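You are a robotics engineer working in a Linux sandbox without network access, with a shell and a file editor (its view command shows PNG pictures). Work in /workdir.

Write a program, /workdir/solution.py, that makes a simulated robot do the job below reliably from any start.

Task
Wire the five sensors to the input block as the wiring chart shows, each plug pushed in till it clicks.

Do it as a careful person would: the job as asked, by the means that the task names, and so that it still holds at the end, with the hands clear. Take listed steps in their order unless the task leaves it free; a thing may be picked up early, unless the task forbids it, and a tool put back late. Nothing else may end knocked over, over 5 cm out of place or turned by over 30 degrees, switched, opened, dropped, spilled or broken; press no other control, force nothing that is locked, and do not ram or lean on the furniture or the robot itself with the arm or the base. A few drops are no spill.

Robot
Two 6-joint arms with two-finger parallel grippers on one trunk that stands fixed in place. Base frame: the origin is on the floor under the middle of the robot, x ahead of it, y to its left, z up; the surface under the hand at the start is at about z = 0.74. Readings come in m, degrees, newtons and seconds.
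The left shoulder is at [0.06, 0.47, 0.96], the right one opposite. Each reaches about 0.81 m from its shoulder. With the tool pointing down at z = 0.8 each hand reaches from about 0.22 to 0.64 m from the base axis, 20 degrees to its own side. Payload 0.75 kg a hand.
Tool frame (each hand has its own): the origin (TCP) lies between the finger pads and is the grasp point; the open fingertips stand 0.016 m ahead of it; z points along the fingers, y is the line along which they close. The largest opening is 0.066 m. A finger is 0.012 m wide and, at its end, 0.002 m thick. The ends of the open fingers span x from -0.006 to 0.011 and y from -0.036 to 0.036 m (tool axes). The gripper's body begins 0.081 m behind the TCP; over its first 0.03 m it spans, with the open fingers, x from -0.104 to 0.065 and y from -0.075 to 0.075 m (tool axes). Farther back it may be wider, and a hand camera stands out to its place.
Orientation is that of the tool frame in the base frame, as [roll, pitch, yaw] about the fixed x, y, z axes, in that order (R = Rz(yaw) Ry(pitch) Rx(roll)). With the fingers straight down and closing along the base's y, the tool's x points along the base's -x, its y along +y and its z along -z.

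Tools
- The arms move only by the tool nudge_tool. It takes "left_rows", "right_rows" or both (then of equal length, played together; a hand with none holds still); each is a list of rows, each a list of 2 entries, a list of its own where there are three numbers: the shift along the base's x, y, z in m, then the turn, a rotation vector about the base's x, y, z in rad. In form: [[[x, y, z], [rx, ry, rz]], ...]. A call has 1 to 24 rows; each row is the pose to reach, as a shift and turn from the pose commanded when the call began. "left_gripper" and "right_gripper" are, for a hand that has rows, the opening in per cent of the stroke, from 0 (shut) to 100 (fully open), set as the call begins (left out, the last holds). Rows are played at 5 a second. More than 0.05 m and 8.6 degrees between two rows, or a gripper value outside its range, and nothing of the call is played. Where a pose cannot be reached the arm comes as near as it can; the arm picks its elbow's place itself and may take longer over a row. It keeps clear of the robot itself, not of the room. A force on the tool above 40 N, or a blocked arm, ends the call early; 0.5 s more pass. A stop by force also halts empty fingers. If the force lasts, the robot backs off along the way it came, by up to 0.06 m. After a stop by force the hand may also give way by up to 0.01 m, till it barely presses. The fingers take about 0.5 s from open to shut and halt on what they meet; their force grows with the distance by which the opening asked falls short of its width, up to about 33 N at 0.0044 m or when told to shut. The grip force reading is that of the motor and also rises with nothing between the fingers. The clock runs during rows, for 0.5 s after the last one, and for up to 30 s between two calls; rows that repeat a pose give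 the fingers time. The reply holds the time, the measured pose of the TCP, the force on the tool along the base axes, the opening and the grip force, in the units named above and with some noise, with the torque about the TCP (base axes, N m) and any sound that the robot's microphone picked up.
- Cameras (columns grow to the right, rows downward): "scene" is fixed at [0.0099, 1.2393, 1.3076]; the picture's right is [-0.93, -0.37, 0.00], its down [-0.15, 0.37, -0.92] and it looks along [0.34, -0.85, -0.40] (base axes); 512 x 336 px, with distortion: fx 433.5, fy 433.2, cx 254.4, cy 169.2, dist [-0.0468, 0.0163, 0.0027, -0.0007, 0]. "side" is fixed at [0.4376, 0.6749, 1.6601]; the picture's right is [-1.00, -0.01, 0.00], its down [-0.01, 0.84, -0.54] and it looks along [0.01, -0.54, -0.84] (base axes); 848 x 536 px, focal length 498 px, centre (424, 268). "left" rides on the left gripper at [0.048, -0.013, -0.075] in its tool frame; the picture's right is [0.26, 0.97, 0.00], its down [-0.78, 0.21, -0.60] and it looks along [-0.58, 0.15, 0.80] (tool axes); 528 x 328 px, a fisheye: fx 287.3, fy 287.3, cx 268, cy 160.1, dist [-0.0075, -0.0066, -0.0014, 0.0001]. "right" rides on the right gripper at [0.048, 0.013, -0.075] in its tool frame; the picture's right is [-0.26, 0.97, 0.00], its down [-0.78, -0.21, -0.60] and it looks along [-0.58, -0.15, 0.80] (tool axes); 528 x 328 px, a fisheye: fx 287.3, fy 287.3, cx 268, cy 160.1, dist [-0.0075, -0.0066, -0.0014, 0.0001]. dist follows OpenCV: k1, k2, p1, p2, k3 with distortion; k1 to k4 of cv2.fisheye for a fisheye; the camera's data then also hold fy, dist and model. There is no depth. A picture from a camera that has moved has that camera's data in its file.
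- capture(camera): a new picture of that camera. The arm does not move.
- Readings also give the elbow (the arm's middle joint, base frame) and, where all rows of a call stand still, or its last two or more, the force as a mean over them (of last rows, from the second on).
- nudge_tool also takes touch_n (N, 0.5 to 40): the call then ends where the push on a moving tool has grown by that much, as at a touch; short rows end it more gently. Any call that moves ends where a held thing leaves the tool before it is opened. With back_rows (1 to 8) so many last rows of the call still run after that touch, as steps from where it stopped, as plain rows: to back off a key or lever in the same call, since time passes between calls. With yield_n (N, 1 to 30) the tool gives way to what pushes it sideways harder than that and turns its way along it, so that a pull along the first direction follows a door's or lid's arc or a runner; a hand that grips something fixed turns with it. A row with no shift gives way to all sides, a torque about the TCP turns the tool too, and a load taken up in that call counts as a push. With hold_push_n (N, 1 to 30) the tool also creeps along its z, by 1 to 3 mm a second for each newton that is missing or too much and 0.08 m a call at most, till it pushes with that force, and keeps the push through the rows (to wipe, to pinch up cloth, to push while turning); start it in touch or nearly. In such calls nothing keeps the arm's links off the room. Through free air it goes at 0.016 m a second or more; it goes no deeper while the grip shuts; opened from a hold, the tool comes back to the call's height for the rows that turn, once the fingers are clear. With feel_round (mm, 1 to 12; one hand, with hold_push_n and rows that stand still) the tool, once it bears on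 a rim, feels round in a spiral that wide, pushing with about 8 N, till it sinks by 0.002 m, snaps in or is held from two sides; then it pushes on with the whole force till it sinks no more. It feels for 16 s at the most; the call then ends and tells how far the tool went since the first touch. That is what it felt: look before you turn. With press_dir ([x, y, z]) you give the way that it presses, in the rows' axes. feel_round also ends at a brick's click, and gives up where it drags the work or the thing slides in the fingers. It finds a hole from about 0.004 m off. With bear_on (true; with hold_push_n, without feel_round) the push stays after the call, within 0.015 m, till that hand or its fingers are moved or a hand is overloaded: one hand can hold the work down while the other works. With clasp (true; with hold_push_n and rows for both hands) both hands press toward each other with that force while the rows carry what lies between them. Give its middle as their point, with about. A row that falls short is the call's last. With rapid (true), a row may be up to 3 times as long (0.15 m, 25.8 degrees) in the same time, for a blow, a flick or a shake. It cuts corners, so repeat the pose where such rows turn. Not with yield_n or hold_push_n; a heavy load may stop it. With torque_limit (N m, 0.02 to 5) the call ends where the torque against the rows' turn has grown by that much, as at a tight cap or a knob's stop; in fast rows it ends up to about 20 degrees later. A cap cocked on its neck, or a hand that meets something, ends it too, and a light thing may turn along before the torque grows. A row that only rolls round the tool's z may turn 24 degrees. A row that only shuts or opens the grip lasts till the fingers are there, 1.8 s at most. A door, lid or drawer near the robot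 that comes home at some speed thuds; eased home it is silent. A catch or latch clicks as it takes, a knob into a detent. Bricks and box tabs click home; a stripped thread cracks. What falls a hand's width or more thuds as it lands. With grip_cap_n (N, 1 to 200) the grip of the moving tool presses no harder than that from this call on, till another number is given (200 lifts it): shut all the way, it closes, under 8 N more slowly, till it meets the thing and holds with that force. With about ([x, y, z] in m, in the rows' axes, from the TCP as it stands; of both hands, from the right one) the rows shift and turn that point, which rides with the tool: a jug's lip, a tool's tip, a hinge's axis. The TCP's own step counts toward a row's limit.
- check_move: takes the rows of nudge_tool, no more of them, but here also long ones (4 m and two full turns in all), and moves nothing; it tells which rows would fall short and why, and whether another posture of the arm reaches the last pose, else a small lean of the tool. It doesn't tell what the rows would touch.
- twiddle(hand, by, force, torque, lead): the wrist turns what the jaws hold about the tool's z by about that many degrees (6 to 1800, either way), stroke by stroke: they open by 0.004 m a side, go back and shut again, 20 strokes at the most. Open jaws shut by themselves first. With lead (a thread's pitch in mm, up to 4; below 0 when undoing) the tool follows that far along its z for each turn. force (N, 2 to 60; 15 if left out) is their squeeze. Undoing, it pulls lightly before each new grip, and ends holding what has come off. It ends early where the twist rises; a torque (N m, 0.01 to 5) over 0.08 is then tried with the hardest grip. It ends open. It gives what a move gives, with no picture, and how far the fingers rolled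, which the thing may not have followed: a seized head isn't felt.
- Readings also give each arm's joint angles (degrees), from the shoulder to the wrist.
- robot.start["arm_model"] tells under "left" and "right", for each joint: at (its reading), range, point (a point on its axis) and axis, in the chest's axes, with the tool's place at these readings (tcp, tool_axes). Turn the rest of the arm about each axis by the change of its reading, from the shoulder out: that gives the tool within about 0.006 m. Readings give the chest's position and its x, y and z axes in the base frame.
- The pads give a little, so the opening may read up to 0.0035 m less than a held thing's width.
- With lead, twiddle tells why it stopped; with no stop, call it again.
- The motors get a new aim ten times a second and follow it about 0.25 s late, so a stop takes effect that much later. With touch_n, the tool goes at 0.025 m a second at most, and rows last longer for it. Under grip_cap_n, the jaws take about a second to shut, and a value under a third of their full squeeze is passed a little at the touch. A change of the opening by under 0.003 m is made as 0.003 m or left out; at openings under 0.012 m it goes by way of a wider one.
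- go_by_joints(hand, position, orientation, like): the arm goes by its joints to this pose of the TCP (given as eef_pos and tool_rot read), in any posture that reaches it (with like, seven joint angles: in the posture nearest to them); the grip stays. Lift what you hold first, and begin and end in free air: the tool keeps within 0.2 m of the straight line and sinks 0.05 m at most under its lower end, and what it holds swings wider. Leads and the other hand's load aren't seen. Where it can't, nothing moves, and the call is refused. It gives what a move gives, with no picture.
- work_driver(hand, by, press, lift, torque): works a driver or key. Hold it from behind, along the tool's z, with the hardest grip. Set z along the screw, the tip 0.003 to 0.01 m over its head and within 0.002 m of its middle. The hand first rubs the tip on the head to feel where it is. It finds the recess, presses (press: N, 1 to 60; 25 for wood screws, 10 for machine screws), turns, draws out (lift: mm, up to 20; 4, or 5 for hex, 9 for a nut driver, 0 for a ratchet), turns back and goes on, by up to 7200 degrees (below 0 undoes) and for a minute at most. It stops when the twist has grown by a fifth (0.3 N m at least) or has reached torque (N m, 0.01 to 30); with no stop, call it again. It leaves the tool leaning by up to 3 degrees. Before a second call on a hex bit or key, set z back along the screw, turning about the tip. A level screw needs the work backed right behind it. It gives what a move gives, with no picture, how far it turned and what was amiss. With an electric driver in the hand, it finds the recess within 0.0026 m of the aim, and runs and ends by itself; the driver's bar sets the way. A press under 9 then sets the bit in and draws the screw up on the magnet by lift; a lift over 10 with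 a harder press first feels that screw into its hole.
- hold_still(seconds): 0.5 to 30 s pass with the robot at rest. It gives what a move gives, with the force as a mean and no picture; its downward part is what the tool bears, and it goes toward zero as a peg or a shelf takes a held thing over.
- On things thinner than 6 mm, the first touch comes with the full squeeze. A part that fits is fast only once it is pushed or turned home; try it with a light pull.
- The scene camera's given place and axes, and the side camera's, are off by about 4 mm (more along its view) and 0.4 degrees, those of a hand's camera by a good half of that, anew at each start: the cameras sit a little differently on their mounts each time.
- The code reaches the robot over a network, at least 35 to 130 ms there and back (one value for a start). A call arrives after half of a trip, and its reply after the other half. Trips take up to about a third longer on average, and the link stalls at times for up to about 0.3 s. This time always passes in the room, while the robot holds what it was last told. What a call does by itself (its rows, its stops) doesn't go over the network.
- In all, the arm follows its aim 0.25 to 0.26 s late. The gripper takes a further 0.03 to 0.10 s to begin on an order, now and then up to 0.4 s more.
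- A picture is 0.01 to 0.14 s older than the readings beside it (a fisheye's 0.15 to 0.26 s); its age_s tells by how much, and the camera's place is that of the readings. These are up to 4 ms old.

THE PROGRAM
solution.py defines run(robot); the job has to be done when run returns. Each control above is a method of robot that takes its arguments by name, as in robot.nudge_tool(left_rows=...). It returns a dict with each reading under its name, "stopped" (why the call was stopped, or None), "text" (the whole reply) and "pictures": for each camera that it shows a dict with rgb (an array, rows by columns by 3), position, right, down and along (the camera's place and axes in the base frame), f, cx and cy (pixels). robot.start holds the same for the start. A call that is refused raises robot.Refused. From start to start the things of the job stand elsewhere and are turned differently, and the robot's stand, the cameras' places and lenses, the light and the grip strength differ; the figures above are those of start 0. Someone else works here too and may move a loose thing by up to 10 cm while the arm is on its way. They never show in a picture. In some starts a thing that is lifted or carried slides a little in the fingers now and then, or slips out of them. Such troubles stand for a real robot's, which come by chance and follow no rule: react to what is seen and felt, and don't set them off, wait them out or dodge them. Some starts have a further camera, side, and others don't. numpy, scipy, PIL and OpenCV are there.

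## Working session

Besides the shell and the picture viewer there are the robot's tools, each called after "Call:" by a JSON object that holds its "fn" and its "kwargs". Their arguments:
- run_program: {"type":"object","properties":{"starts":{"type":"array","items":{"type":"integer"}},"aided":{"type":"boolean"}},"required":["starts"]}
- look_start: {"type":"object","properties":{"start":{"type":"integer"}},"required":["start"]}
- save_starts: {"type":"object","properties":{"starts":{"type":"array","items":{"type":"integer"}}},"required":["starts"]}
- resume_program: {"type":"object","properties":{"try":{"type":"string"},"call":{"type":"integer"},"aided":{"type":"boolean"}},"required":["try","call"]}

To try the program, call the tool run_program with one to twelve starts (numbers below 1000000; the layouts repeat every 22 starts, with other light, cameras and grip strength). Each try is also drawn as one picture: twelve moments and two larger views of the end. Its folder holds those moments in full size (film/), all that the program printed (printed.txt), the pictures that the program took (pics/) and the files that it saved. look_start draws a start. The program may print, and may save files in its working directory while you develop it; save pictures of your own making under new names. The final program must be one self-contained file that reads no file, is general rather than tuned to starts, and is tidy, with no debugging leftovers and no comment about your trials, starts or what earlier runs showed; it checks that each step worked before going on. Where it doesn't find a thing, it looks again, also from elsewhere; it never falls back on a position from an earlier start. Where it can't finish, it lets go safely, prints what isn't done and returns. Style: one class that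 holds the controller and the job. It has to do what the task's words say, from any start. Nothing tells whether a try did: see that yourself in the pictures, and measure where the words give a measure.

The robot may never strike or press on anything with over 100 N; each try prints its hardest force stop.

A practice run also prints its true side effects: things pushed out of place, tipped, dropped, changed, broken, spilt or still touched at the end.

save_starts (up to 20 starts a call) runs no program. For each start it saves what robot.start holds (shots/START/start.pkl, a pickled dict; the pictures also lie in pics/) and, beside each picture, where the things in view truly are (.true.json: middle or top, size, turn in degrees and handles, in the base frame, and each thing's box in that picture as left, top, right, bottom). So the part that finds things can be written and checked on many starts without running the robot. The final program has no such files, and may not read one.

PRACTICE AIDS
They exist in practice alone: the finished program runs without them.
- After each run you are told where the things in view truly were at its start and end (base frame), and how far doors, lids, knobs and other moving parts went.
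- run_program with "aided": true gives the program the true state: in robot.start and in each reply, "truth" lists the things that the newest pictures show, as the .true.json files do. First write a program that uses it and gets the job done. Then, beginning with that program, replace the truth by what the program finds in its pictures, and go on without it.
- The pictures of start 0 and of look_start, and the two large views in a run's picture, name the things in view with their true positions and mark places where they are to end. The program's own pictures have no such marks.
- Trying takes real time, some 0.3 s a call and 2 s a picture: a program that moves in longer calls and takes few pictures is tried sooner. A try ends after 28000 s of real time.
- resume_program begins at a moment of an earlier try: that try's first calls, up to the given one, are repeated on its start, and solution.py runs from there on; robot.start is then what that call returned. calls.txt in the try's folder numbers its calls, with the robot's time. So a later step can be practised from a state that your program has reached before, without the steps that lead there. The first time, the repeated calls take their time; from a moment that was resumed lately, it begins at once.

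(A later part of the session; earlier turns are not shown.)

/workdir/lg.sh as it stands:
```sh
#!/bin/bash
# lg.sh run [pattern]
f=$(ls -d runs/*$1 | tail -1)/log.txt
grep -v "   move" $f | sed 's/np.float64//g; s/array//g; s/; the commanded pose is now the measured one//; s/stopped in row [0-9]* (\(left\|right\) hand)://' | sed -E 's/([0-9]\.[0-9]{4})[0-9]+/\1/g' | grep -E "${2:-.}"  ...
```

View /workdir/v/a.png

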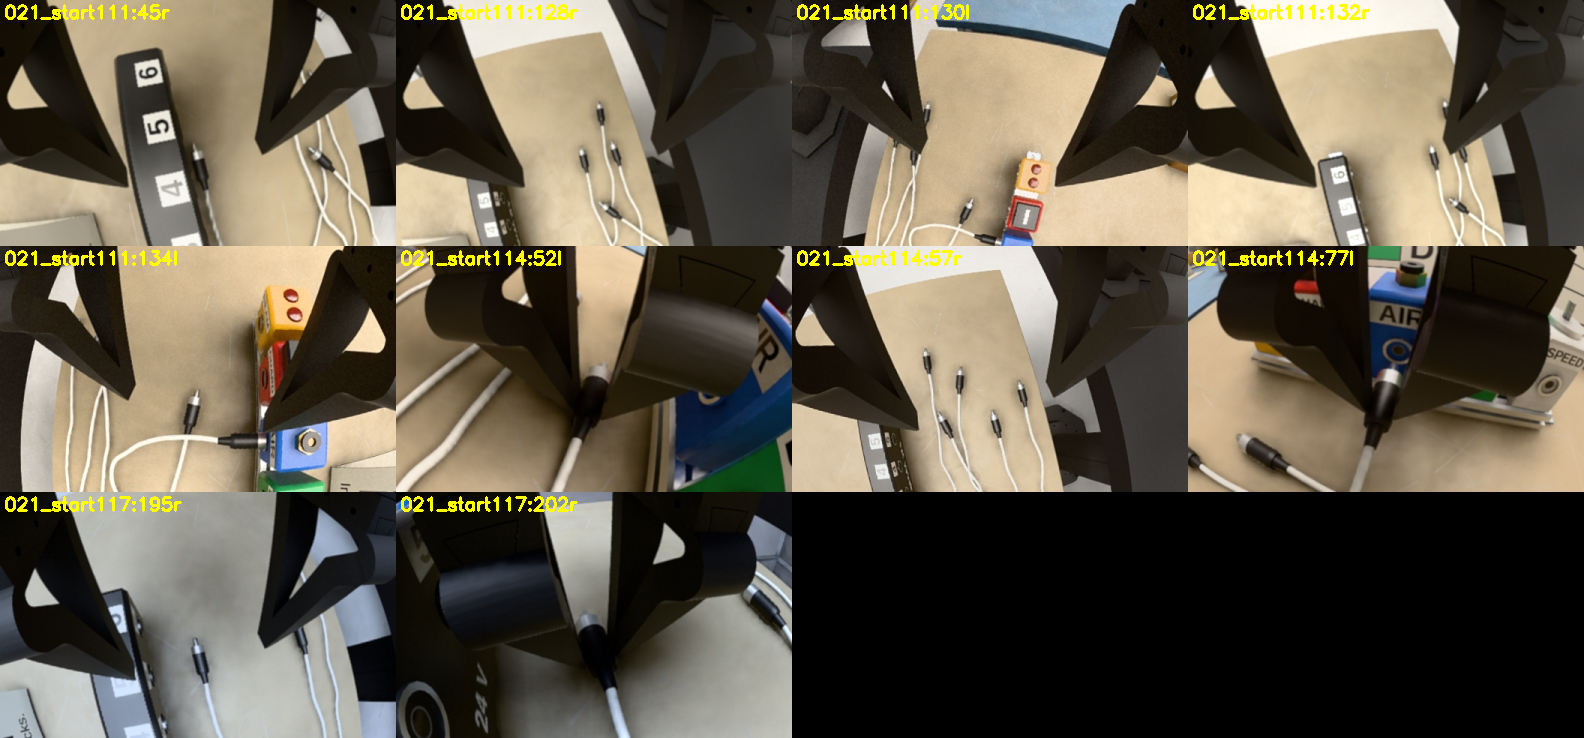

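```bash
cd /workdir && sed 's/np.float64//g; s/array//g' runs/021_start111/log.txt | awk -F'[][]' '$2>=43 && $2<=99' | cut -c1-230; sed 's/np.float64//g; s/array//g' runs/021_start111/log.txt | awk -F'[][]' '$2>=134 && $2<=141' | cut -c1-200;  ./lg.sh 016_start1 "=====|survey|pick|tug|LAY" 210 | head -30
```

```text
[43] survey left [(0.28, 0.522, 100, (0.94)), (0.235, 0.468, 93, (0.93)), (0.438, 0.531, 90, (0.92)), (0.398, 0.372, 79, (0.92)), (0.279, 0.446, 107, (0.83))]
[43] survey right [(0.313, -0.201, -91, (0.91)), (0.262, -0.277, -98, (0.91)), (0.256, -0.198, -88, (0.89)), (0.289, -0.102, -52, (0.85)), (0.438, -0.134, -90, (0.82))]
[44]    move 1 True [('right', [0.456, -0.139, 0.878], [-90.0, -22.0, 0.0], [-1.4, -1.6, -1.3])]  
[45] pick right (([ 0.4339, -0.1343,  0.747 ]), -97, (0.65)) ((0.4), (4.26), (([-97.,  10.,  24.]), 0.019, (0.038)))
[46]    move 1 True [('right', [0.395, -0.151, 0.83], [-97.0, 10.0, 24.0], [-2.1, -2.1, 0.8])]  
[47]    move 1 True [('right', [0.41, -0.16, 0.793], [-97.0, 10.0, 24.0], [-1.7, 0.9, 0.7])]  
[48]    move 1 True [('right', [0.418, -0.165, 0.775], [-97.0, 10.0, 24.0], [1.2, -0.5, 0.2])]  
[49]    move 1 True [('right', [0.422, -0.167, 0.765], [-97.0, 10.0, 24.0], [-2.6, 2.4, 10.6])]  
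[50]    move 1 True [('right', [0.422, -0.167, 0.765], [-97.0, 10.0, 24.0], [2.3, 3.5, 6.7])]  
[50]   deeper 1 0.005 [ 0.2  4.7 11.7] 2 0.0024
[51]    move 1 True [('right', [0.422, -0.167, 0.765], [-97.0, 10.0, 24.0], [2.8, 4.0, 7.1])]  
[51]   deeper 2 0.005 [ 0.7  5.2 12.1] 2 0.0024
[51] MISSED right 0.0024
[53]    move 1 True [('right', [0.411, -0.156, 0.804], [-97.0, 10.0, 24.0], [6.2, 0.8, 3.3])]  
[54]    move 1 True [('left', [0.343, 0.421, 1.017], [90.0, -22.0, 0.0], [-1.6, -0.0, 1.1])]  
[56]    move 1 True [('right', [0.418, -0.155, 0.82], [-97.0, 9.0, 24.0], [1.7, 2.9, 0.3])]  
[57]    move 1 True [('right', [0.331, -0.174, 1.017], [-90.0, -22.0, 0.0], [1.6, 2.5, 3.7])]  
[59]    move 1 True [('left', [0.443, 0.451, 1.017], [90.0, -22.0, 0.0], [0.0, 1.1, -1.9])]  
[61]    move 1 True [('right', [0.431, -0.204, 1.017], [-90.0, -22.0, 0.0], [-0.3, -0.8, -3.9])]  
[62] survey left [(0.281, 0.521, 99, (0.94)), (0.438, 0.531, 90, (0.94)), (0.236, 0.468, 93, (0.93)), (0.398, 0.372, 79, (0.91)), (0.28, 0.446, 106, (0.84))]
[62] survey right [(0.313, -0.201, -92, (0.9)), (0.262, -0.277, -98, (0.9)), (0.256, -0.198, -88, (0.88)), (0.29, -0.102, -53, (0.86)), (0.438, -0.135, -89, (0.79))]
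[63]    move 1 True [('right', [0.456, -0.139, 0.878], [-89.0, -22.0, 0.0], [-2.4, 0.8, 1.2])]  
[64] pick right (([ 0.4349, -0.1349,  0.747 ]), -96, (0.66)) ((2.4), (4.26), (([-96.,  10.,  24.]), 0.019, (0.038)))
[65]    move 1 True [('right', [0.396, -0.153, 0.83], [-96.0, 10.0, 24.0], [0.6, -1.3, 2.4])]  
[66]    move 1 True [('right', [0.411, -0.161, 0.793], [-96.0, 10.0, 24.0], [0.1, -0.1, 0.3])]  
[67]    move 1 True [('right', [0.419, -0.166, 0.775], [-96.0, 10.0, 24.0], [-1.3, -3.1, -2.1])]  
[68]    move 1 True [('right', [0.423, -0.168, 0.765], [-96.0, 10.0, 24.0], [-2.0, -1.5, -1.9])]  
[69]    move 1 True [('right', [0.425, -0.169, 0.762], [-96.0, 10.0, 24.0], [0.5, -0.1, 1.0])]  
[71]    move 1 True [('right', [0.427, -0.15, 0.762], [-96.0, 10.0, 24.0], [0.3, -18.3, 1.4])]  
[72]    move 1 True [('right', [0.428, -0.135, 0.762], [-96.0, 10.0, 24.0], [2.5, -1.8, -0.4])]  
[73]    move 1 True [('right', [0.429, -0.132, 0.76], [-96.0, 10.0, 24.0], [2.0, -3.1, 0.8])]  
[74]   lowest 0.0001 gap 0.0119 [-5. -7.  6.]
[75]   place [ 1.2 -2.6 14. ] ends [-3.4 -5.5]
[76]    move 1 True [('right', [0.424, -0.129, 0.779], [-96.0, 10.0, 24.0], [-2.4, 1.6, -5.2])]  
[76]    move 0 False [('right', [0.372, -0.127, 0.774], [-95.0, 10.0, 24.0], [49.2, 0.0, 0.0])]  
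[77]    move 1 True [('right', [0.422, -0.157, 0.774], [-95.0, 10.0, 24.0], [-0.5, 1.2, 0.8])]  
[78]    move 1 True [('left', [0.343, 0.421, 1.017], [90.0, -22.0, 0.0], [-2.0, -0.7, 3.0])]  
[80]    move 1 True [('left', [0.443, 0.451, 1.017], [90.0, -22.0, 0.0], [0.6, 0.2, -4.4])]  
[81] survey left [(0.28, 0.521, 99, (0.94)), (0.398, 0.372, 80, (0.92)), (0.439, 0.51, 90, (0.92)), (0.236, 0.468, 92, (0.92)), (0.279, 0.445, 106, (0.83))]
[81] tug [((0.0211), (0.666))]
[82]    move 1 True [('left', [0.456, 0.515, 0.878], [90.0, -22.0, 0.0], [-2.2, 0.2, 2.9])]  
[83] pick left (([0.4382, 0.5096, 0.747 ]), 90, (0.94)) ((0.0), (1.47), (([ 90.,  10., -18.]), 0.019, (0.0)))
[84]    move 1 True [('left', [0.411, 0.494, 0.83], [90.0, 10.0, -18.0], [-1.3, -1.7, -0.4])]  
[85]    move 1 True [('left', [0.423, 0.501, 0.793], [90.0, 10.0, -18.0], [-0.3, -0.1, 0.1])]  
[86]    move 1 True [('left', [0.429, 0.504, 0.775], [90.0, 10.0, -18.0], [0.6, -0.8, -0.2])]  
[87]    move 1 True [('left', [0.432, 0.506, 0.765], [90.0, 10.0, -18.0], [0.7, 0.1, 0.7])]  
[88]    move 1 True [('left', [0.434, 0.507, 0.759], [90.0, 10.0, -18.0], [-1.0, 0.6, 0.9])]  
[89]   lowest 0.0004 gap 0.0119 [-5. -0.  3.]
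[90]   place [ 0.9  0.8 13.9] ends [-0.5 -0.8]
[91]    move 1 True [('right', [0.421, -0.136, 0.776], [-95.0, 10.0, 24.0], [1.2, -1.3, -0.5])]  
[92]    move 1 True [('left', [0.429, 0.505, 0.778], [90.0, 10.0, -18.0], [-3.2, 1.1, -1.5])]  
[93]    move 1 True [('left', [0.386, 0.506, 0.777], [90.0, 10.0, -17.0], [0.7, 0.2, 1.4])]  
[94]    move 1 True [('left', [0.387, 0.496, 0.828], [90.0, 10.0, -18.0], [3.0, 0.2, 0.4]), ('right', [0.397, -0.127, 0.828], [-96.0, 10.0, 24.0], [-0.5, -1.6, -3.5])]  
[95]    move 1 True [('left', [0.416, 0.347, 0.829], [0.0, 10.0, 0.0], [-2.4, 0.9, -1.6]), ('right', [0.407, 0.006, 0.829], [0.0, 10.0, 0.0], [1.6, 2.1, -0.2])]  
[96]    move 1 True [('left', [0.416, 0.347, 0.804], [0.0, 10.0, 0.0], [0.4, 0.3, -0.7]), ('right', [0.407, 0.006, 0.804], [0.0, 10.0, 0.0], [-0.0, -2.7, -5.2])]  
[97]    move 1 True [('left', [0.427, 0.347, 0.804], [0.0, 10.0, 0.0], [0.5, 0.2, 0.5]), ('right', [0.418, 0.006, 0.804], [0.0, 10.0, 0.0], [-2.0, 1.5, 1.9])]  
[98] firm left [0.1 0.1] 0.0119
[99] firm right [0.1 0.5] 0.0119
[134] pick left (([0.3979, 0.3732, 0.747 ]), 79, (0.85)) ((0.07), (0.45), (([79., 24., -6.]), 0.019, (0.0)))
[135]    move 1 True [('left', [0.383, 0.339, 0.829], [79.0, 24.0, -6.0], [-0.3, 1.6, 0.3])]  
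[136]    move 1 True [('left', [0.389, 0.354, 0.792], [79.0, 24.0, -6.0], [-0.3, -1.0, 0.4])]  
[137]    move 1 True [('left', [0.393, 0.362, 0.774], [79.0, 24.0, -6.0], [-0.6, -2.5, 1.6])]  
[138]    move 1 True [('left', [0.395, 0.366, 0.764], [79.0, 24.0, -6.0], [4.1, -6.5, 5.1])]  
[138] MISSED left 0.0189
[140]    move 1 True [('left', [0.392, 0.347, 0.801], [79.0, 24.0, -7.0], [-3.5, 10.2, -7.5])]  
[141]    move 1 True [('left', [0.388, 0.357, 0.82], [80.0, 24.0, -5.0], [-0.6, 0.5, 0.6])]  
[35] ===== AIR 1
[43] survey left [(0.28, 0.519, 100, (0.93)), (0.438, 0.53, 90, (0.93)), (0.236, 0.466, 93, (0.93)), (0.398, 0.372, 79, (0.92)), (0.279, 0.444, 106, (0.85))]
[43] survey right [(0.261, -0.277, -98, (0.92)), (0.313, -0.202, -91, (0.92)), (0.255, -0.199, -88, (0.91)), (0.437, -0.136, -88, (0.87)), (0.29, -0.103, -52, (0.87))]
[45] pick left (([0.3982, 0.3719, 0.747 ]), 79, (0.93)) (0.0, (0.14), (([79., 10., -6.]), (0.024)))
[59] survey right [(0.264, -0.258, -100, (0.93)), (0.313, -0.204, -88, (0.92)), (0.255, -0.199, -88, (0.91)), (0.438, -0.136, -88, (0.87)), (0.294, -0.096, -47, (0.85))]
[59] tug [((0.0193), (0.67)), ((0.0068), (0.505))]
[61] pick right (([ 0.263, -0.257,  0.747]), -100, (0.92)) (0.0, (0.08), (([-100.,   17.,    0.]), (0.024)))
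[97] ===== BEAM 2
[105] survey left [(0.236, 0.467, 93, (0.94)), (0.276, 0.52, 102, (0.93)), (0.439, 0.531, 90, (0.92)), (0.281, 0.446, 105, (0.83))]
[105] survey right [(0.255, -0.199, -88, (0.92)), (0.315, -0.208, -88, (0.92)), (0.438, -0.135, -90, (0.88)), (0.302, -0.1, -84, (0.79))]
[107] pick right (([ 0.4353, -0.1352,  0.747 ]), -96, (0.7)) (0.0, (1.63), (([-96.,   0.,  18.]), 0.019))
[121] survey left [(0.276, 0.52, 101, (0.93)), (0.236, 0.467, 93, (0.93)), (0.44, 0.496, 89, (0.92)), (0.281, 0.447, 105, (0.85))]
[121] tug [((0.0349), (0.666))]
[123] pick left (([0.4398, 0.4945, 0.747 ]), 88, (0.94)) (0.0, (1.47), (([ 88.,  10., -18.]), 0.019))
[161] ===== SPEED 3
[169] survey left [(0.236, 0.467, 93, (0.93)), (0.276, 0.52, 102, (0.93)), (0.28, 0.446, 105, (0.84))]
[169] survey right [(0.314, -0.208, -88, (0.92)), (0.255, -0.199, -88, (0.92)), (0.301, -0.1, -83, (0.79))]
[171] pick right (([ 0.3008, -0.0992,  0.747 ]), -83, (0.8)) (0.0, (0.0), (([-83.,  10.,   0.]), (0.024)))
[184] survey left [(0.276, 0.519, 101, (0.93)), (0.236, 0.466, 93, (0.92)), (0.283, 0.428, 93, (0.76)), (0.429, 0.334, -175, (0.66))]
[184] tug [((0.0182), (0.556))]
[189] survey left [(0.236, 0.467, 93, (0.93)), (0.279, 0.506, 96, (0.93)), (0.278, 0.397, 96, (0.83))]
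[189] tug [((0.0307), (0.556)), ((0.0136), (0.664))]
[191] pick left (([0.2791, 0.5045, 0.747 ]), 96, (0.93)) (0.0, (0.0), (([96., 10.,  0.]), (0.024)))
[228] ===== GUARD 4
[244] survey left [(0.238, 0.458, 79, (0.93)), (0.277, 0.387, 89, (0.93))]
[244] survey right [(0.258, -0.197, -87, (0.92)), (0.444, -0.171, -96, (0.67))]
[246] pick left (([0.2765, 0.3864, 0.747 ]), 89, (0.94)) (0.0, (0.0), (([89., 10.,  0.]), (0.024)))
[267] survey right [(0.258, -0.197, -87, (0.92)), (0.444, -0.171, -95, (0.7))]
[267] tug []
[280] survey right [(0.258, -0.197, -88, (0.92)), (0.443, -0.17, -94, (0.73))]
```

```bash
cd /workdir && wc -l dev/main.py && sed -n 1,420p dev/main.py
```

```text
1293 dev/main.py
"""Wire five sensors to an input block as the wiring chart shows."""
from contextlib import suppress
from itertools import product
from types import SimpleNamespace as Record

import cv2
import numpy as np
from scipy.ndimage import binary_fill_holes, distance_transform_edt, map_coordinates
from scipy.optimize import least_squares, linear_sum_assignment, minimize
from scipy.spatial.transform import Rotation

# Lengths are in m, angles in rad.
DEG = np.pi / 180
TABLE = 0.74
SOCKET_Z = TABLE + 0.05
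PLUG_Z = TABLE + 0.007
SENSORS = {'BEAM': (190, 145, 30), 'GUARD': (165, 35, 25), 'AIR': (25, 80, 170),
           'DISC': (25, 130, 60), 'SPEED': (185, 180, 165)}
BEIGE = np.array([185., 160., 120.])
SLOTS = {'rail': (np.arange(5) - 2) * 0.052, 'block': (np.arange(6) - 2.5) * 0.042}
LABEL_V, RING_W = 0.0226, 0.0014
# Half width, front, back and top of the boxes that a device fills.
BOXES = {'rail': [(0.125, 0, 0.04, 0.0865), (0.12, 0.005, 0.035, 0.1065), (0.145, -0.002, 0.042, 0.021)],
         'block': [(0.127, 0, 0.038, 0.0865)]}
PLUG_BOX = (0.008, -0.045, 0, 0.0585)
CHART_LEAN, CHART_SWATCH, CHART_NUMBER = 30 * DEG, -0.166, 0.128
CHART_ROWS = 0.2215 - 0.0408 * np.arange(5)
DIGIT_RATIO = 0.44
# Rear, front, radius and lightness of a plug's cable, boot, body, collar and pin.
PLUG_PARTS = [(-0.05, -0.025, 0.0025, 1.1), (-0.025, -0.015, 0.0037, 0.35), (-0.015, 0.0075, 0.0068, 0.3),
              (0.0075, 0.016, 0.0062, 1), (0.016, 0.0245, 0.0025, 0.9)]
LEAD_SPAN = 0.667
CELL = 0.001

DOWN = np.diag([-1., 1., -1.])
JOINTS = [0, 1, 3, 4, 5, 6]
DEAD_BAND = np.array([0.1, 0.62, 0.38, 0.1, 0.2, 0.08]) * DEG
STIFFNESS = np.array([75., 200., 260., 50., 113., 12.])
TIP = np.array([0.0036, 0, 0.016])
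STROKE = 0.066
STAND_FRONT, STAND_TOP = 0.188, 0.848
GRIP_GAPS = (0.0105, 0.0133)
SEATED, RIM = 0.017, 0.024
CARRY_Z = TABLE + 0.075
TUG = 0.03
# Points to look down on for plugs: how far before the devices, and how far out from the middle.
SURVEY = [(0.16, 0.30), (0.06, 0.33), (0.10, 0.16), (0.14, 0.44), (0.24, 0.22), (0.17, 0.06)]
TILTS = np.array([10, 17, 24, 30, 36, 0, -10, -28]) * DEG


# ---------------------------------------------------------------- geometry

def spin(vector):
    return cv2.Rodrigues(np.asarray(vector, float))[0]


def turn_between(start, end):
    return Rotation.from_matrix(end @ start.T).as_rotvec()


def wrap(angle):
    return (angle + np.pi) % (2 * np.pi) - np.pi


def heading(yaw):
    return np.array([np.cos(yaw), np.sin(yaw), 0.])


def attitude(yaw, tilt, roll):
    """Tool axes: the camera faces along yaw, tilt swings the fingers ahead, roll to the left."""
    return Rotation.from_euler('ZXY', [yaw, roll, -tilt]).as_matrix() @ DOWN


def angles_of(axes):
    yaw, roll, tilt = Rotation.from_matrix(axes @ DOWN).as_euler('ZXY')
    return np.array([yaw, -tilt, roll])


def square_up(matrix):
    u, _, vt = np.linalg.svd(np.asarray(matrix, float))
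    return u @ vt


def forward(model, q):
    """TCP, tool axes and Jacobian at the joint angles q."""
    axes, shift, lines, points = np.eye(3), np.zeros(3), [], []
    for line, point, angle in zip(model.lines, model.points, q - model.q):
        lines.append(axes @ line)
        points.append(axes @ point + shift)
        step = spin(line * angle)
        shift = shift + axes @ (point - step @ point)
        axes = axes @ step
    tcp, lines = axes @ model.tcp + shift, np.array(lines)
    return tcp, axes @ model.axes, np.vstack([np.cross(lines, tcp - points).T, lines.T])


def inverse(model, tcp, axes, q):
    """Joint angles near q for a pose, or None if it is out of reach."""
    for _ in range(25):
        at, has, jacobian = forward(model, q)
        error = np.r_[tcp - at, turn_between(has, axes)]
        if np.abs(error).max() < 2e-5:
            return q if np.all((q > model.low) & (q < model.high)) else None
        step = np.linalg.solve(jacobian.T @ jacobian + 1e-6 * np.eye(6), jacobian.T @ error)
        q = q + step * min(1, 0.3 / np.abs(step).max())
    return None


def on_face(face, u, v, w=0.):
    """Points of a device's face (x, y, yaw): u to the right, v above the sockets, w inward."""
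    x, y, yaw = face
    u, v, w = np.broadcast_arrays(u, v, w)
    return np.stack([x + u * np.sin(yaw) + w * np.cos(yaw),
                     y - u * np.cos(yaw) + w * np.sin(yaw), SOCKET_Z + v], -1)


def on_chart(foot, u, v):
    """Points of the chart, which leans back from its foot (x, y, yaw): u to the right, v up the sheet."""
    return on_face(foot, u, TABLE - SOCKET_Z + v * np.cos(CHART_LEAN), v * np.sin(CHART_LEAN))


# ---------------------------------------------------------------- pictures

def project(view, points):
    """Pixels of points in a hand camera's fisheye picture."""
    local = (np.asarray(points, float) - view.place) @ view.axes
    radius = np.hypot(local[..., 0], local[..., 1]) + 1e-12
    angle = np.arctan2(radius, local[..., 2])
    scale = view.f * angle * np.polyval(view.lens, np.minimum(angle, 1.3) ** 2) / radius
    return view.centre + local[..., :2] * scale[..., None]


def sample(view, image, points):
    """The image's values at a grid of points, and where the camera has a free sight of them."""
    pixels = project(view, points).astype(np.float32)
    return (cv2.remap(image, pixels, None, cv2.INTER_CUBIC),
            cv2.remap(view.free, pixels, None, cv2.INTER_NEAREST) > 0)


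def grey(rgb):
    return rgb.mean(-1)


def vividness(rgb):
    return rgb.max(-1) - rgb.min(-1)


def hue(rgb, reference):
    ratio = np.log((np.maximum(rgb, 0) + 12) / (reference + 12)).astype(np.float32)
    return ratio[..., ::2] - ratio[..., 1:2]


def mosaic(views, images, points):
    """The mean of several pictures at a grid of points, and where any of them has a free sight."""
    samples = [sample(view, image, points) for view, image in zip(views, images)]
    count = np.sum([seen for _, seen in samples], 0, dtype=np.float32)
    total = np.sum([np.atleast_3d(patch) * seen[..., None] for patch, seen in samples], 0)
    return total / np.maximum(count, 1)[..., None], count > 0


def best_match(image, seen, pattern):
    """Correlation, column and row (to a fraction of a pixel) of the pattern's best place in what is seen."""
    image, pattern, seen = np.atleast_3d(image), np.atleast_3d(pattern), seen.astype(np.float32)
    slide = lambda a, b: cv2.matchTemplate(np.ascontiguousarray(a), np.ascontiguousarray(b), cv2.TM_CCORR)
    box = np.ones(pattern.shape[:2], np.float32)
    count = np.maximum(slide(seen, box), 1)
    both = spread = own = 0
    for a, b in zip(np.moveaxis(image, -1, 0), np.moveaxis(pattern, -1, 0)):
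        a, b = (a - a.mean()) * seen, b - b.mean()
        sum_a, sum_b = slide(a, box), slide(seen, b)
        both = both + slide(a, b) - sum_a * sum_b / count
        spread = spread + slide(a * a, box) - sum_a ** 2 / count
        own = own + slide(seen, b * b) - sum_b ** 2 / count
    scores = both / np.sqrt(np.maximum(spread * own, 1e-6)) * np.clip(2 * count / box.size - 0.6, 0, 1)
    _, score, _, (j, i) = cv2.minMaxLoc(scores)
    if not (0 < i < scores.shape[0] - 1 and 0 < j < scores.shape[1] - 1):
        return -1, j, i
    top = lambda a, b, c: 0.5 * (a - c) / min(a - 2 * b + c, -1e-9)
    return score, j + top(*scores[i, j - 1:j + 2]), i + top(*scores[i - 1:i + 2, j])


def grid(half_width, half_height, step):
    """Coordinates, to the right and upward, of the pixels of a patch about its middle."""
    n, m = round(half_width / step), round(half_height / step)
    return np.meshgrid(np.arange(-n, n + 1) * step, np.arange(m, -m - 1, -1) * step)


def render(painter, u, v, step):
    """A painter's picture on a grid, with smooth edges."""
    thirds = (-step / 3, 0, step / 3)
    return np.mean([painter(u + a, v + b) for a in thirds for b in thirds], 0).astype(np.float32)


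def paint_face(kind, u, v):
    image = np.empty(u.shape + (3,))
    image[:] = BEIGE
    if kind == 'block':
        image[(abs(u) < 0.127) & (v > -0.048)] = 35
    for index, slot in enumerate(SLOTS[kind]):
        across, radius = abs(u - slot), np.hypot(u - slot, v)
        if kind == 'block':
            image[(across < 0.01025) & (abs(v - LABEL_V) < 0.00825)] = 150
        else:
            image[(across < 0.020) & (v > -0.027)] = list(SENSORS.values())[index]
            image[(across < 0.0177) & (abs(v - LABEL_V) < 0.0065)] = 150
            image[radius < 0.0033] = 40
        image[(radius > 0.0075) & (radius < 0.0097)] = 170
    return image


def find_face(view, kind, y):
    """Search a picture for a device near y. Gives the score and the face (x, y, yaw)."""
    step, drop = 0.003, -0.009
    u, v = grid(0.141, 0.045, step)
    pattern = cv2.GaussianBlur(render(lambda a, b: paint_face(kind, a, b), u, v + drop, step), (0, 0), 0.6)
    table = np.median(view.rgb[view.free > 0], 0)
    if kind == 'rail':
        image, pattern = hue(view.rgb, table), hue(pattern, BEIGE)
    else:
        image, pattern = grey(view.rgb), grey(pattern)
    wide, high = grid(0.42, 0.069, step)
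    best = (-1, None)
    for x in np.arange(0.40, 0.72, 0.025):
        for yaw in np.arange(-16, 17, 4) * DEG:
            score, j, i = best_match(*sample(view, image, on_face((x, y, yaw), wide, high + drop)), pattern)
            if score > best[0]:
                middle = on_face((x, y, yaw), wide[0, 0] + j * step - u[0, 0], high[0, 0] - i * step - v[0, 0])
                ray = middle - view.place
                middle = view.place + ray * (SOCKET_Z - view.place[2]) / ray[2]
                best = (score, np.array([middle[0], middle[1], yaw]))
    return best


def face_marks(view, kind, face, reach):
    """Socket rings and labels seen within reach of their expected places, as (u, v, w, column, row)."""
    step, marks = 0.0005, []
    for index, slot in enumerate(SLOTS[kind]):
        white = kind == 'rail' and index == 4
        channel = grey if kind == 'block' or white else vividness
        label = (LABEL_V, 0, 0.0145 if kind == 'block' else 0.0195, 0.010)
        for v0, w0, width, height in [(0, 0, 0.007, 0.007)] if white else [(0, -RING_W, 0.013, 0.013), label]:
            corner = project(view, on_face(face, slot + np.array([0, step, 0]), v0 + np.array([0, 0, step]), w0))
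            across, down = np.linalg.norm(corner[1:] - corner[0], axis=1)
            wide, high = grid(width + reach, height + reach, step)
            patch, seen = sample(view, view.rgb, on_face(face, slot + wide, v0 + high, w0))
            if min(across, down) < 0.2 or seen.mean() < 0.3:
                continue
            u, v = grid(width, height, step)
            pattern = channel(render(lambda a, b: paint_face(kind, a, b), slot + u, v0 + v, step))
            pattern = cv2.GaussianBlur(pattern, (0, 0), 0.7 / across, sigmaY=0.7 / down)
            score, j, i = best_match(channel(patch), seen, pattern)
            if score > 0.55 and seen[int(i):int(i) + u.shape[0], int(j):int(j) + u.shape[1]].mean() > 0.95:
                found = on_face(face, slot + wide[0, 0] + j * step - u[0, 0], v0 + high[0, 0] - i * step - v[0, 0], w0)
                marks.append([slot, v0, w0, *project(view, found)])
    return np.array(marks).reshape(-1, 5)


def paint_chart(u, v):
    image = np.full(u.shape + (3,), 200.)
    for row, colour in zip(CHART_ROWS, SENSORS.values()):
        image[(abs(v - row) < 0.0165) & (abs(u - CHART_SWATCH) < 0.0165)] = 110
        image[(abs(v - row) < 0.011) & (abs(u + 0.098) < 0.042)] = 130
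        image[(abs(v - row) < 0.0165) & (abs(u - CHART_NUMBER) < 0.0235)] = 30
        image[(abs(v - row) < 0.012) & (abs(u - CHART_NUMBER) < 0.007)] = 120
    return image


def find_chart(views):
    """Search pictures for the chart. Gives the score and the middle of its foot as (x, y, yaw)."""
    step, rise = 0.005, CHART_ROWS.mean()
    u, v = grid(0.19, 0.11, step)
    pattern = cv2.GaussianBlur(grey(render(paint_chart, u, v + rise, step)), (0, 0), 0.6)
    images = [cv2.GaussianBlur(view.rgb.min(-1), (0, 0), 1) for view in views]
    wide, high = grid(0.52, 0.125, step)
    best = (-1, None)
    for x in np.arange(0.48, 0.88, 0.016):
        for yaw in np.arange(-36, 37, 6) * DEG:
            foot = (x, views[0].place[1], yaw)
            score, j, i = best_match(*mosaic(views, images, on_chart(foot, wide, high + rise)), pattern)
            if score > best[0]:
                best = (score, np.r_[on_chart(foot, wide[0, 0] + j * step - u[0, 0], 0)[:2], yaw])

    def misfit(foot):
        patch, seen = mosaic(views, images, on_chart(foot, u, v + rise))
        return -np.corrcoef(patch[seen, 0], pattern[seen])[0, 1]

    if best[1] is None:
        return best
    fit = minimize(misfit, best[1], method='Nelder-Mead', options=dict(
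        initial_simplex=best[1] + np.diag([0.01, 0.005, 0.05, 0])[:, :3], xatol=3e-4, fatol=1e-3))
    return -fit.fun, fit.x


def read_chart(views, foot, digits):
    """The input's index for each sensor's index, or None where a row is not legible."""
    step, hues, scores = 0.001, [], []
    for row in CHART_ROWS:
        u, v = grid(0.008, 0.008, step)
        colours = [mosaic(views, [view.rgb for view in views], on_chart(foot, u + shift, v + row + 0.004))
                   for shift in (CHART_SWATCH, 0.03)]
        if not all(seen.any() for _, seen in colours):
            return None
        hues.append(hue(*[np.median(patch[seen], 0) for patch, seen in colours]))
        u, v = grid(0.02, 0.022, step)
        patches = [sample(view, grey(view.rgb), on_chart(foot, u + CHART_NUMBER, v + row)) for view in views]
        scores.append([max(best_match(*patch, -digit)[0] for patch in patches) for digit in digits])
    known = hue(np.array(list(SENSORS.values())), np.full(3, 180))
    _, rows = linear_sum_assignment(np.linalg.norm(known[:, None] - hues, axis=-1))
    scores = np.array(scores)[rows]
    second, first = np.sort(scores)[:, -2:].T
    inputs = scores.argmax(1)
    print(first.round(2), (first - second).round(2), rows)  # dev
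    return inputs if len(set(inputs)) == 5 and first.min() > 0.6 and (first - second).min() > 0.03 else None


def block_digits(views, face):
    """The numbers over the block's inputs, at the size of those on the chart."""
    u, v = grid(0.011, 0.015, 0.001)
    digits = []
    for slot in SLOTS['block']:
        points = on_face(face, slot + u * DIGIT_RATIO, LABEL_V + v * DIGIT_RATIO)
        sights = [(*sample(view, grey(view.rgb), points), np.linalg.norm(view.place - points[0, 0])) for view in views]
        patch = min(sights, key=lambda sight: sight[2] - 10 * sight[1].mean())[0]
        digits.append(cv2.GaussianBlur(patch, (0, 0), 0.7))
    return digits


def solid(face, box, spacing=0.02):
    """Points all over a box (half width, front, back, top above the table) that stands at a face."""
    half, front, back, top = box
    u = np.linspace(-half, half, int(2 * half / spacing) + 2)
    return on_face(face, *np.meshgrid(u, TABLE - SOCKET_Z + np.array([0, top]), [front, back])).reshape(-1, 3)


def top_view(view, faces, centre, reach):
    """The table within reach (along x and y) of centre as a map with 1 mm cells.

    Its tones are lightness and warmth, both 1 on the bare top, also in shade; table marks the top's extent.
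    """
    free = view.free.copy()
    for kind, face in faces.items():
        for box in BOXES[kind]:
            cv2.fillConvexPoly(free, cv2.convexHull(project(view, solid(face, box)).round().astype(np.int32)), 0)
    u, v = grid(*reach, CELL)
    points = np.dstack([centre[0] + u, centre[1] - v, 0 * u + PLUG_Z])
    rgb, seen = sample(Record(**{**vars(view), 'free': free}), view.rgb, points)
    colours = rgb[seen] if seen.any() else rgb.reshape(-1, 3)
    warm = colours[:, 0] - colours[:, 2]
    rgb = rgb / (np.median(colours[warm >= np.percentile(warm, 45)], 0) + 1)
    pale = np.clip((rgb[..., 2] - rgb[..., 0]) / (0.27 * np.maximum(grey(rgb), 0.3)), 0, 1)
    wood = cv2.erode((seen & (cv2.blur(pale, (3, 3)) < 0.3) & (grey(rgb) > 0.3)).astype(np.float32), np.ones((3, 3)))
    blur = lambda image: cv2.GaussianBlur(image, (0, 0), 7) + 0.02
    light = np.minimum(grey(rgb) * blur(wood) / blur(grey(rgb) * wood), 1.15)
    matt = cv2.morphologyEx(light, cv2.MORPH_OPEN, np.ones((5, 5), np.uint8))
    bare = (1 - pale) * np.clip((light - 0.3) / 0.25, 0, 1)
    table, patches = np.zeros(seen.shape, np.uint8), cv2.morphologyEx(wood, cv2.MORPH_OPEN, np.ones((5, 5)))
    if patches.any():
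        cv2.fillConvexPoly(table, cv2.convexHull(cv2.findNonZero(patches)), 1)
    return Record(tones=np.dstack([matt, bare]).astype(np.float32), seen=seen, table=seen & (table > 0),
                  origin=points[0, 0, :2], camera=view.place)


def read_map(top, image, poses, u, v):
    """A top view's values at u ahead and v to the left of each pose (x, y, yaw)."""
    x, y, yaw = np.reshape(poses, (-1, 3)).T[..., None]
    u, v = u.ravel(), v.ravel()
    cells = (np.dstack([x + u * np.cos(yaw) - v * np.sin(yaw), y + u * np.sin(yaw) + v * np.cos(yaw)])
             - top.origin) / CELL
    return cv2.remap(image.astype(np.float32), cells.astype(np.float32), None, cv2.INTER_LINEAR)


def paint_plug(u, v):
    """Tones of a plug that points along u."""
    tones = np.ones(u.shape + (2,))
    for rear, front, radius, light in PLUG_PARTS:
        tones[(u > rear) & (u <= front) & (abs(v) < radius)] = (light, 0)
    return tones


def plug_matcher(top, step):
    """A function that tells how well plugs lying at poses (x, y, yaw) fit a top view."""
    u, v = grid(0.033, 0.0105, step)
    u, share = u - 0.003, np.array([1, 0.5])
    pattern = render(paint_plug, u, v, max(step, 0.002)).reshape(1, -1, 2)
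    image = np.dstack([top.tones, top.seen, top.table]).astype(np.float32)

    def match(poses):
        patch = read_map(top, image, poses, u, v)
        seen = np.where(pattern[..., 1:] < 0.2, patch[..., 2:3], patch[..., 3:]) > 0.99
        weight = seen / np.maximum(seen.sum(1, keepdims=True), 1)
        a, b = [c - (c * weight).sum(1, keepdims=True) for c in (patch[..., :2], pattern)]
        total = lambda c: (c * weight * share).sum((1, 2))
        trust = np.clip(2.5 * seen.mean((1, 2)) - 1.1, 0, 1)
        return trust * total(a * b) / np.sqrt(total(a * a) * total(b * b) + 1e-6)

    return match


def find_plugs(top):
    """Plugs lying in a top view, best first."""
    dark = (top.tones[..., 0] < 0.72) & top.seen
    spots = (cv2.blur(np.float32(dark), (5, 5)) > 0.8) & (cv2.blur(np.float32(top.table & ~dark), (35, 35)) > 0.15)
    spots = top.origin + np.argwhere(spots[::3, ::3])[:, ::-1] * 3 * CELL
    rough, fine, yaws = plug_matcher(top, 0.003), plug_matcher(top, 0.001), np.arange(0, 360, 10) * DEG
    guesses = []
    for spot in spots[:2000]:
        poses = np.c_[spot + 0.004 * np.c_[np.cos(yaws), np.sin(yaws)], yaws]
        scores = rough(poses)
        guesses.append((scores.max(), poses[scores.argmax()]))
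    plugs, tried = [], []
    for score, pose in sorted(guesses, key=lambda guess: -guess[0]):
        if score < 0.45 or any(np.linalg.norm((pose - other)[:2]) < 0.008 and abs(wrap(pose - other)[2]) < 0.5
                               for other in tried):
            continue
        tried.append(pose)
        fit = minimize(lambda p: -fine(p)[0], pose, method='Nelder-Mead', options=dict(
            initial_simplex=pose + np.diag([0.002, 0.002, 0.1, 0])[:, :3], xatol=1e-4, fatol=1e-3))
        if -fit.fun > 0.65:
            plugs.append(Record(place=np.r_[fit.x[:2], PLUG_Z], yaw=wrap(fit.x[2]), score=-fit.fun, top=top))
    return distinct(plugs)
```

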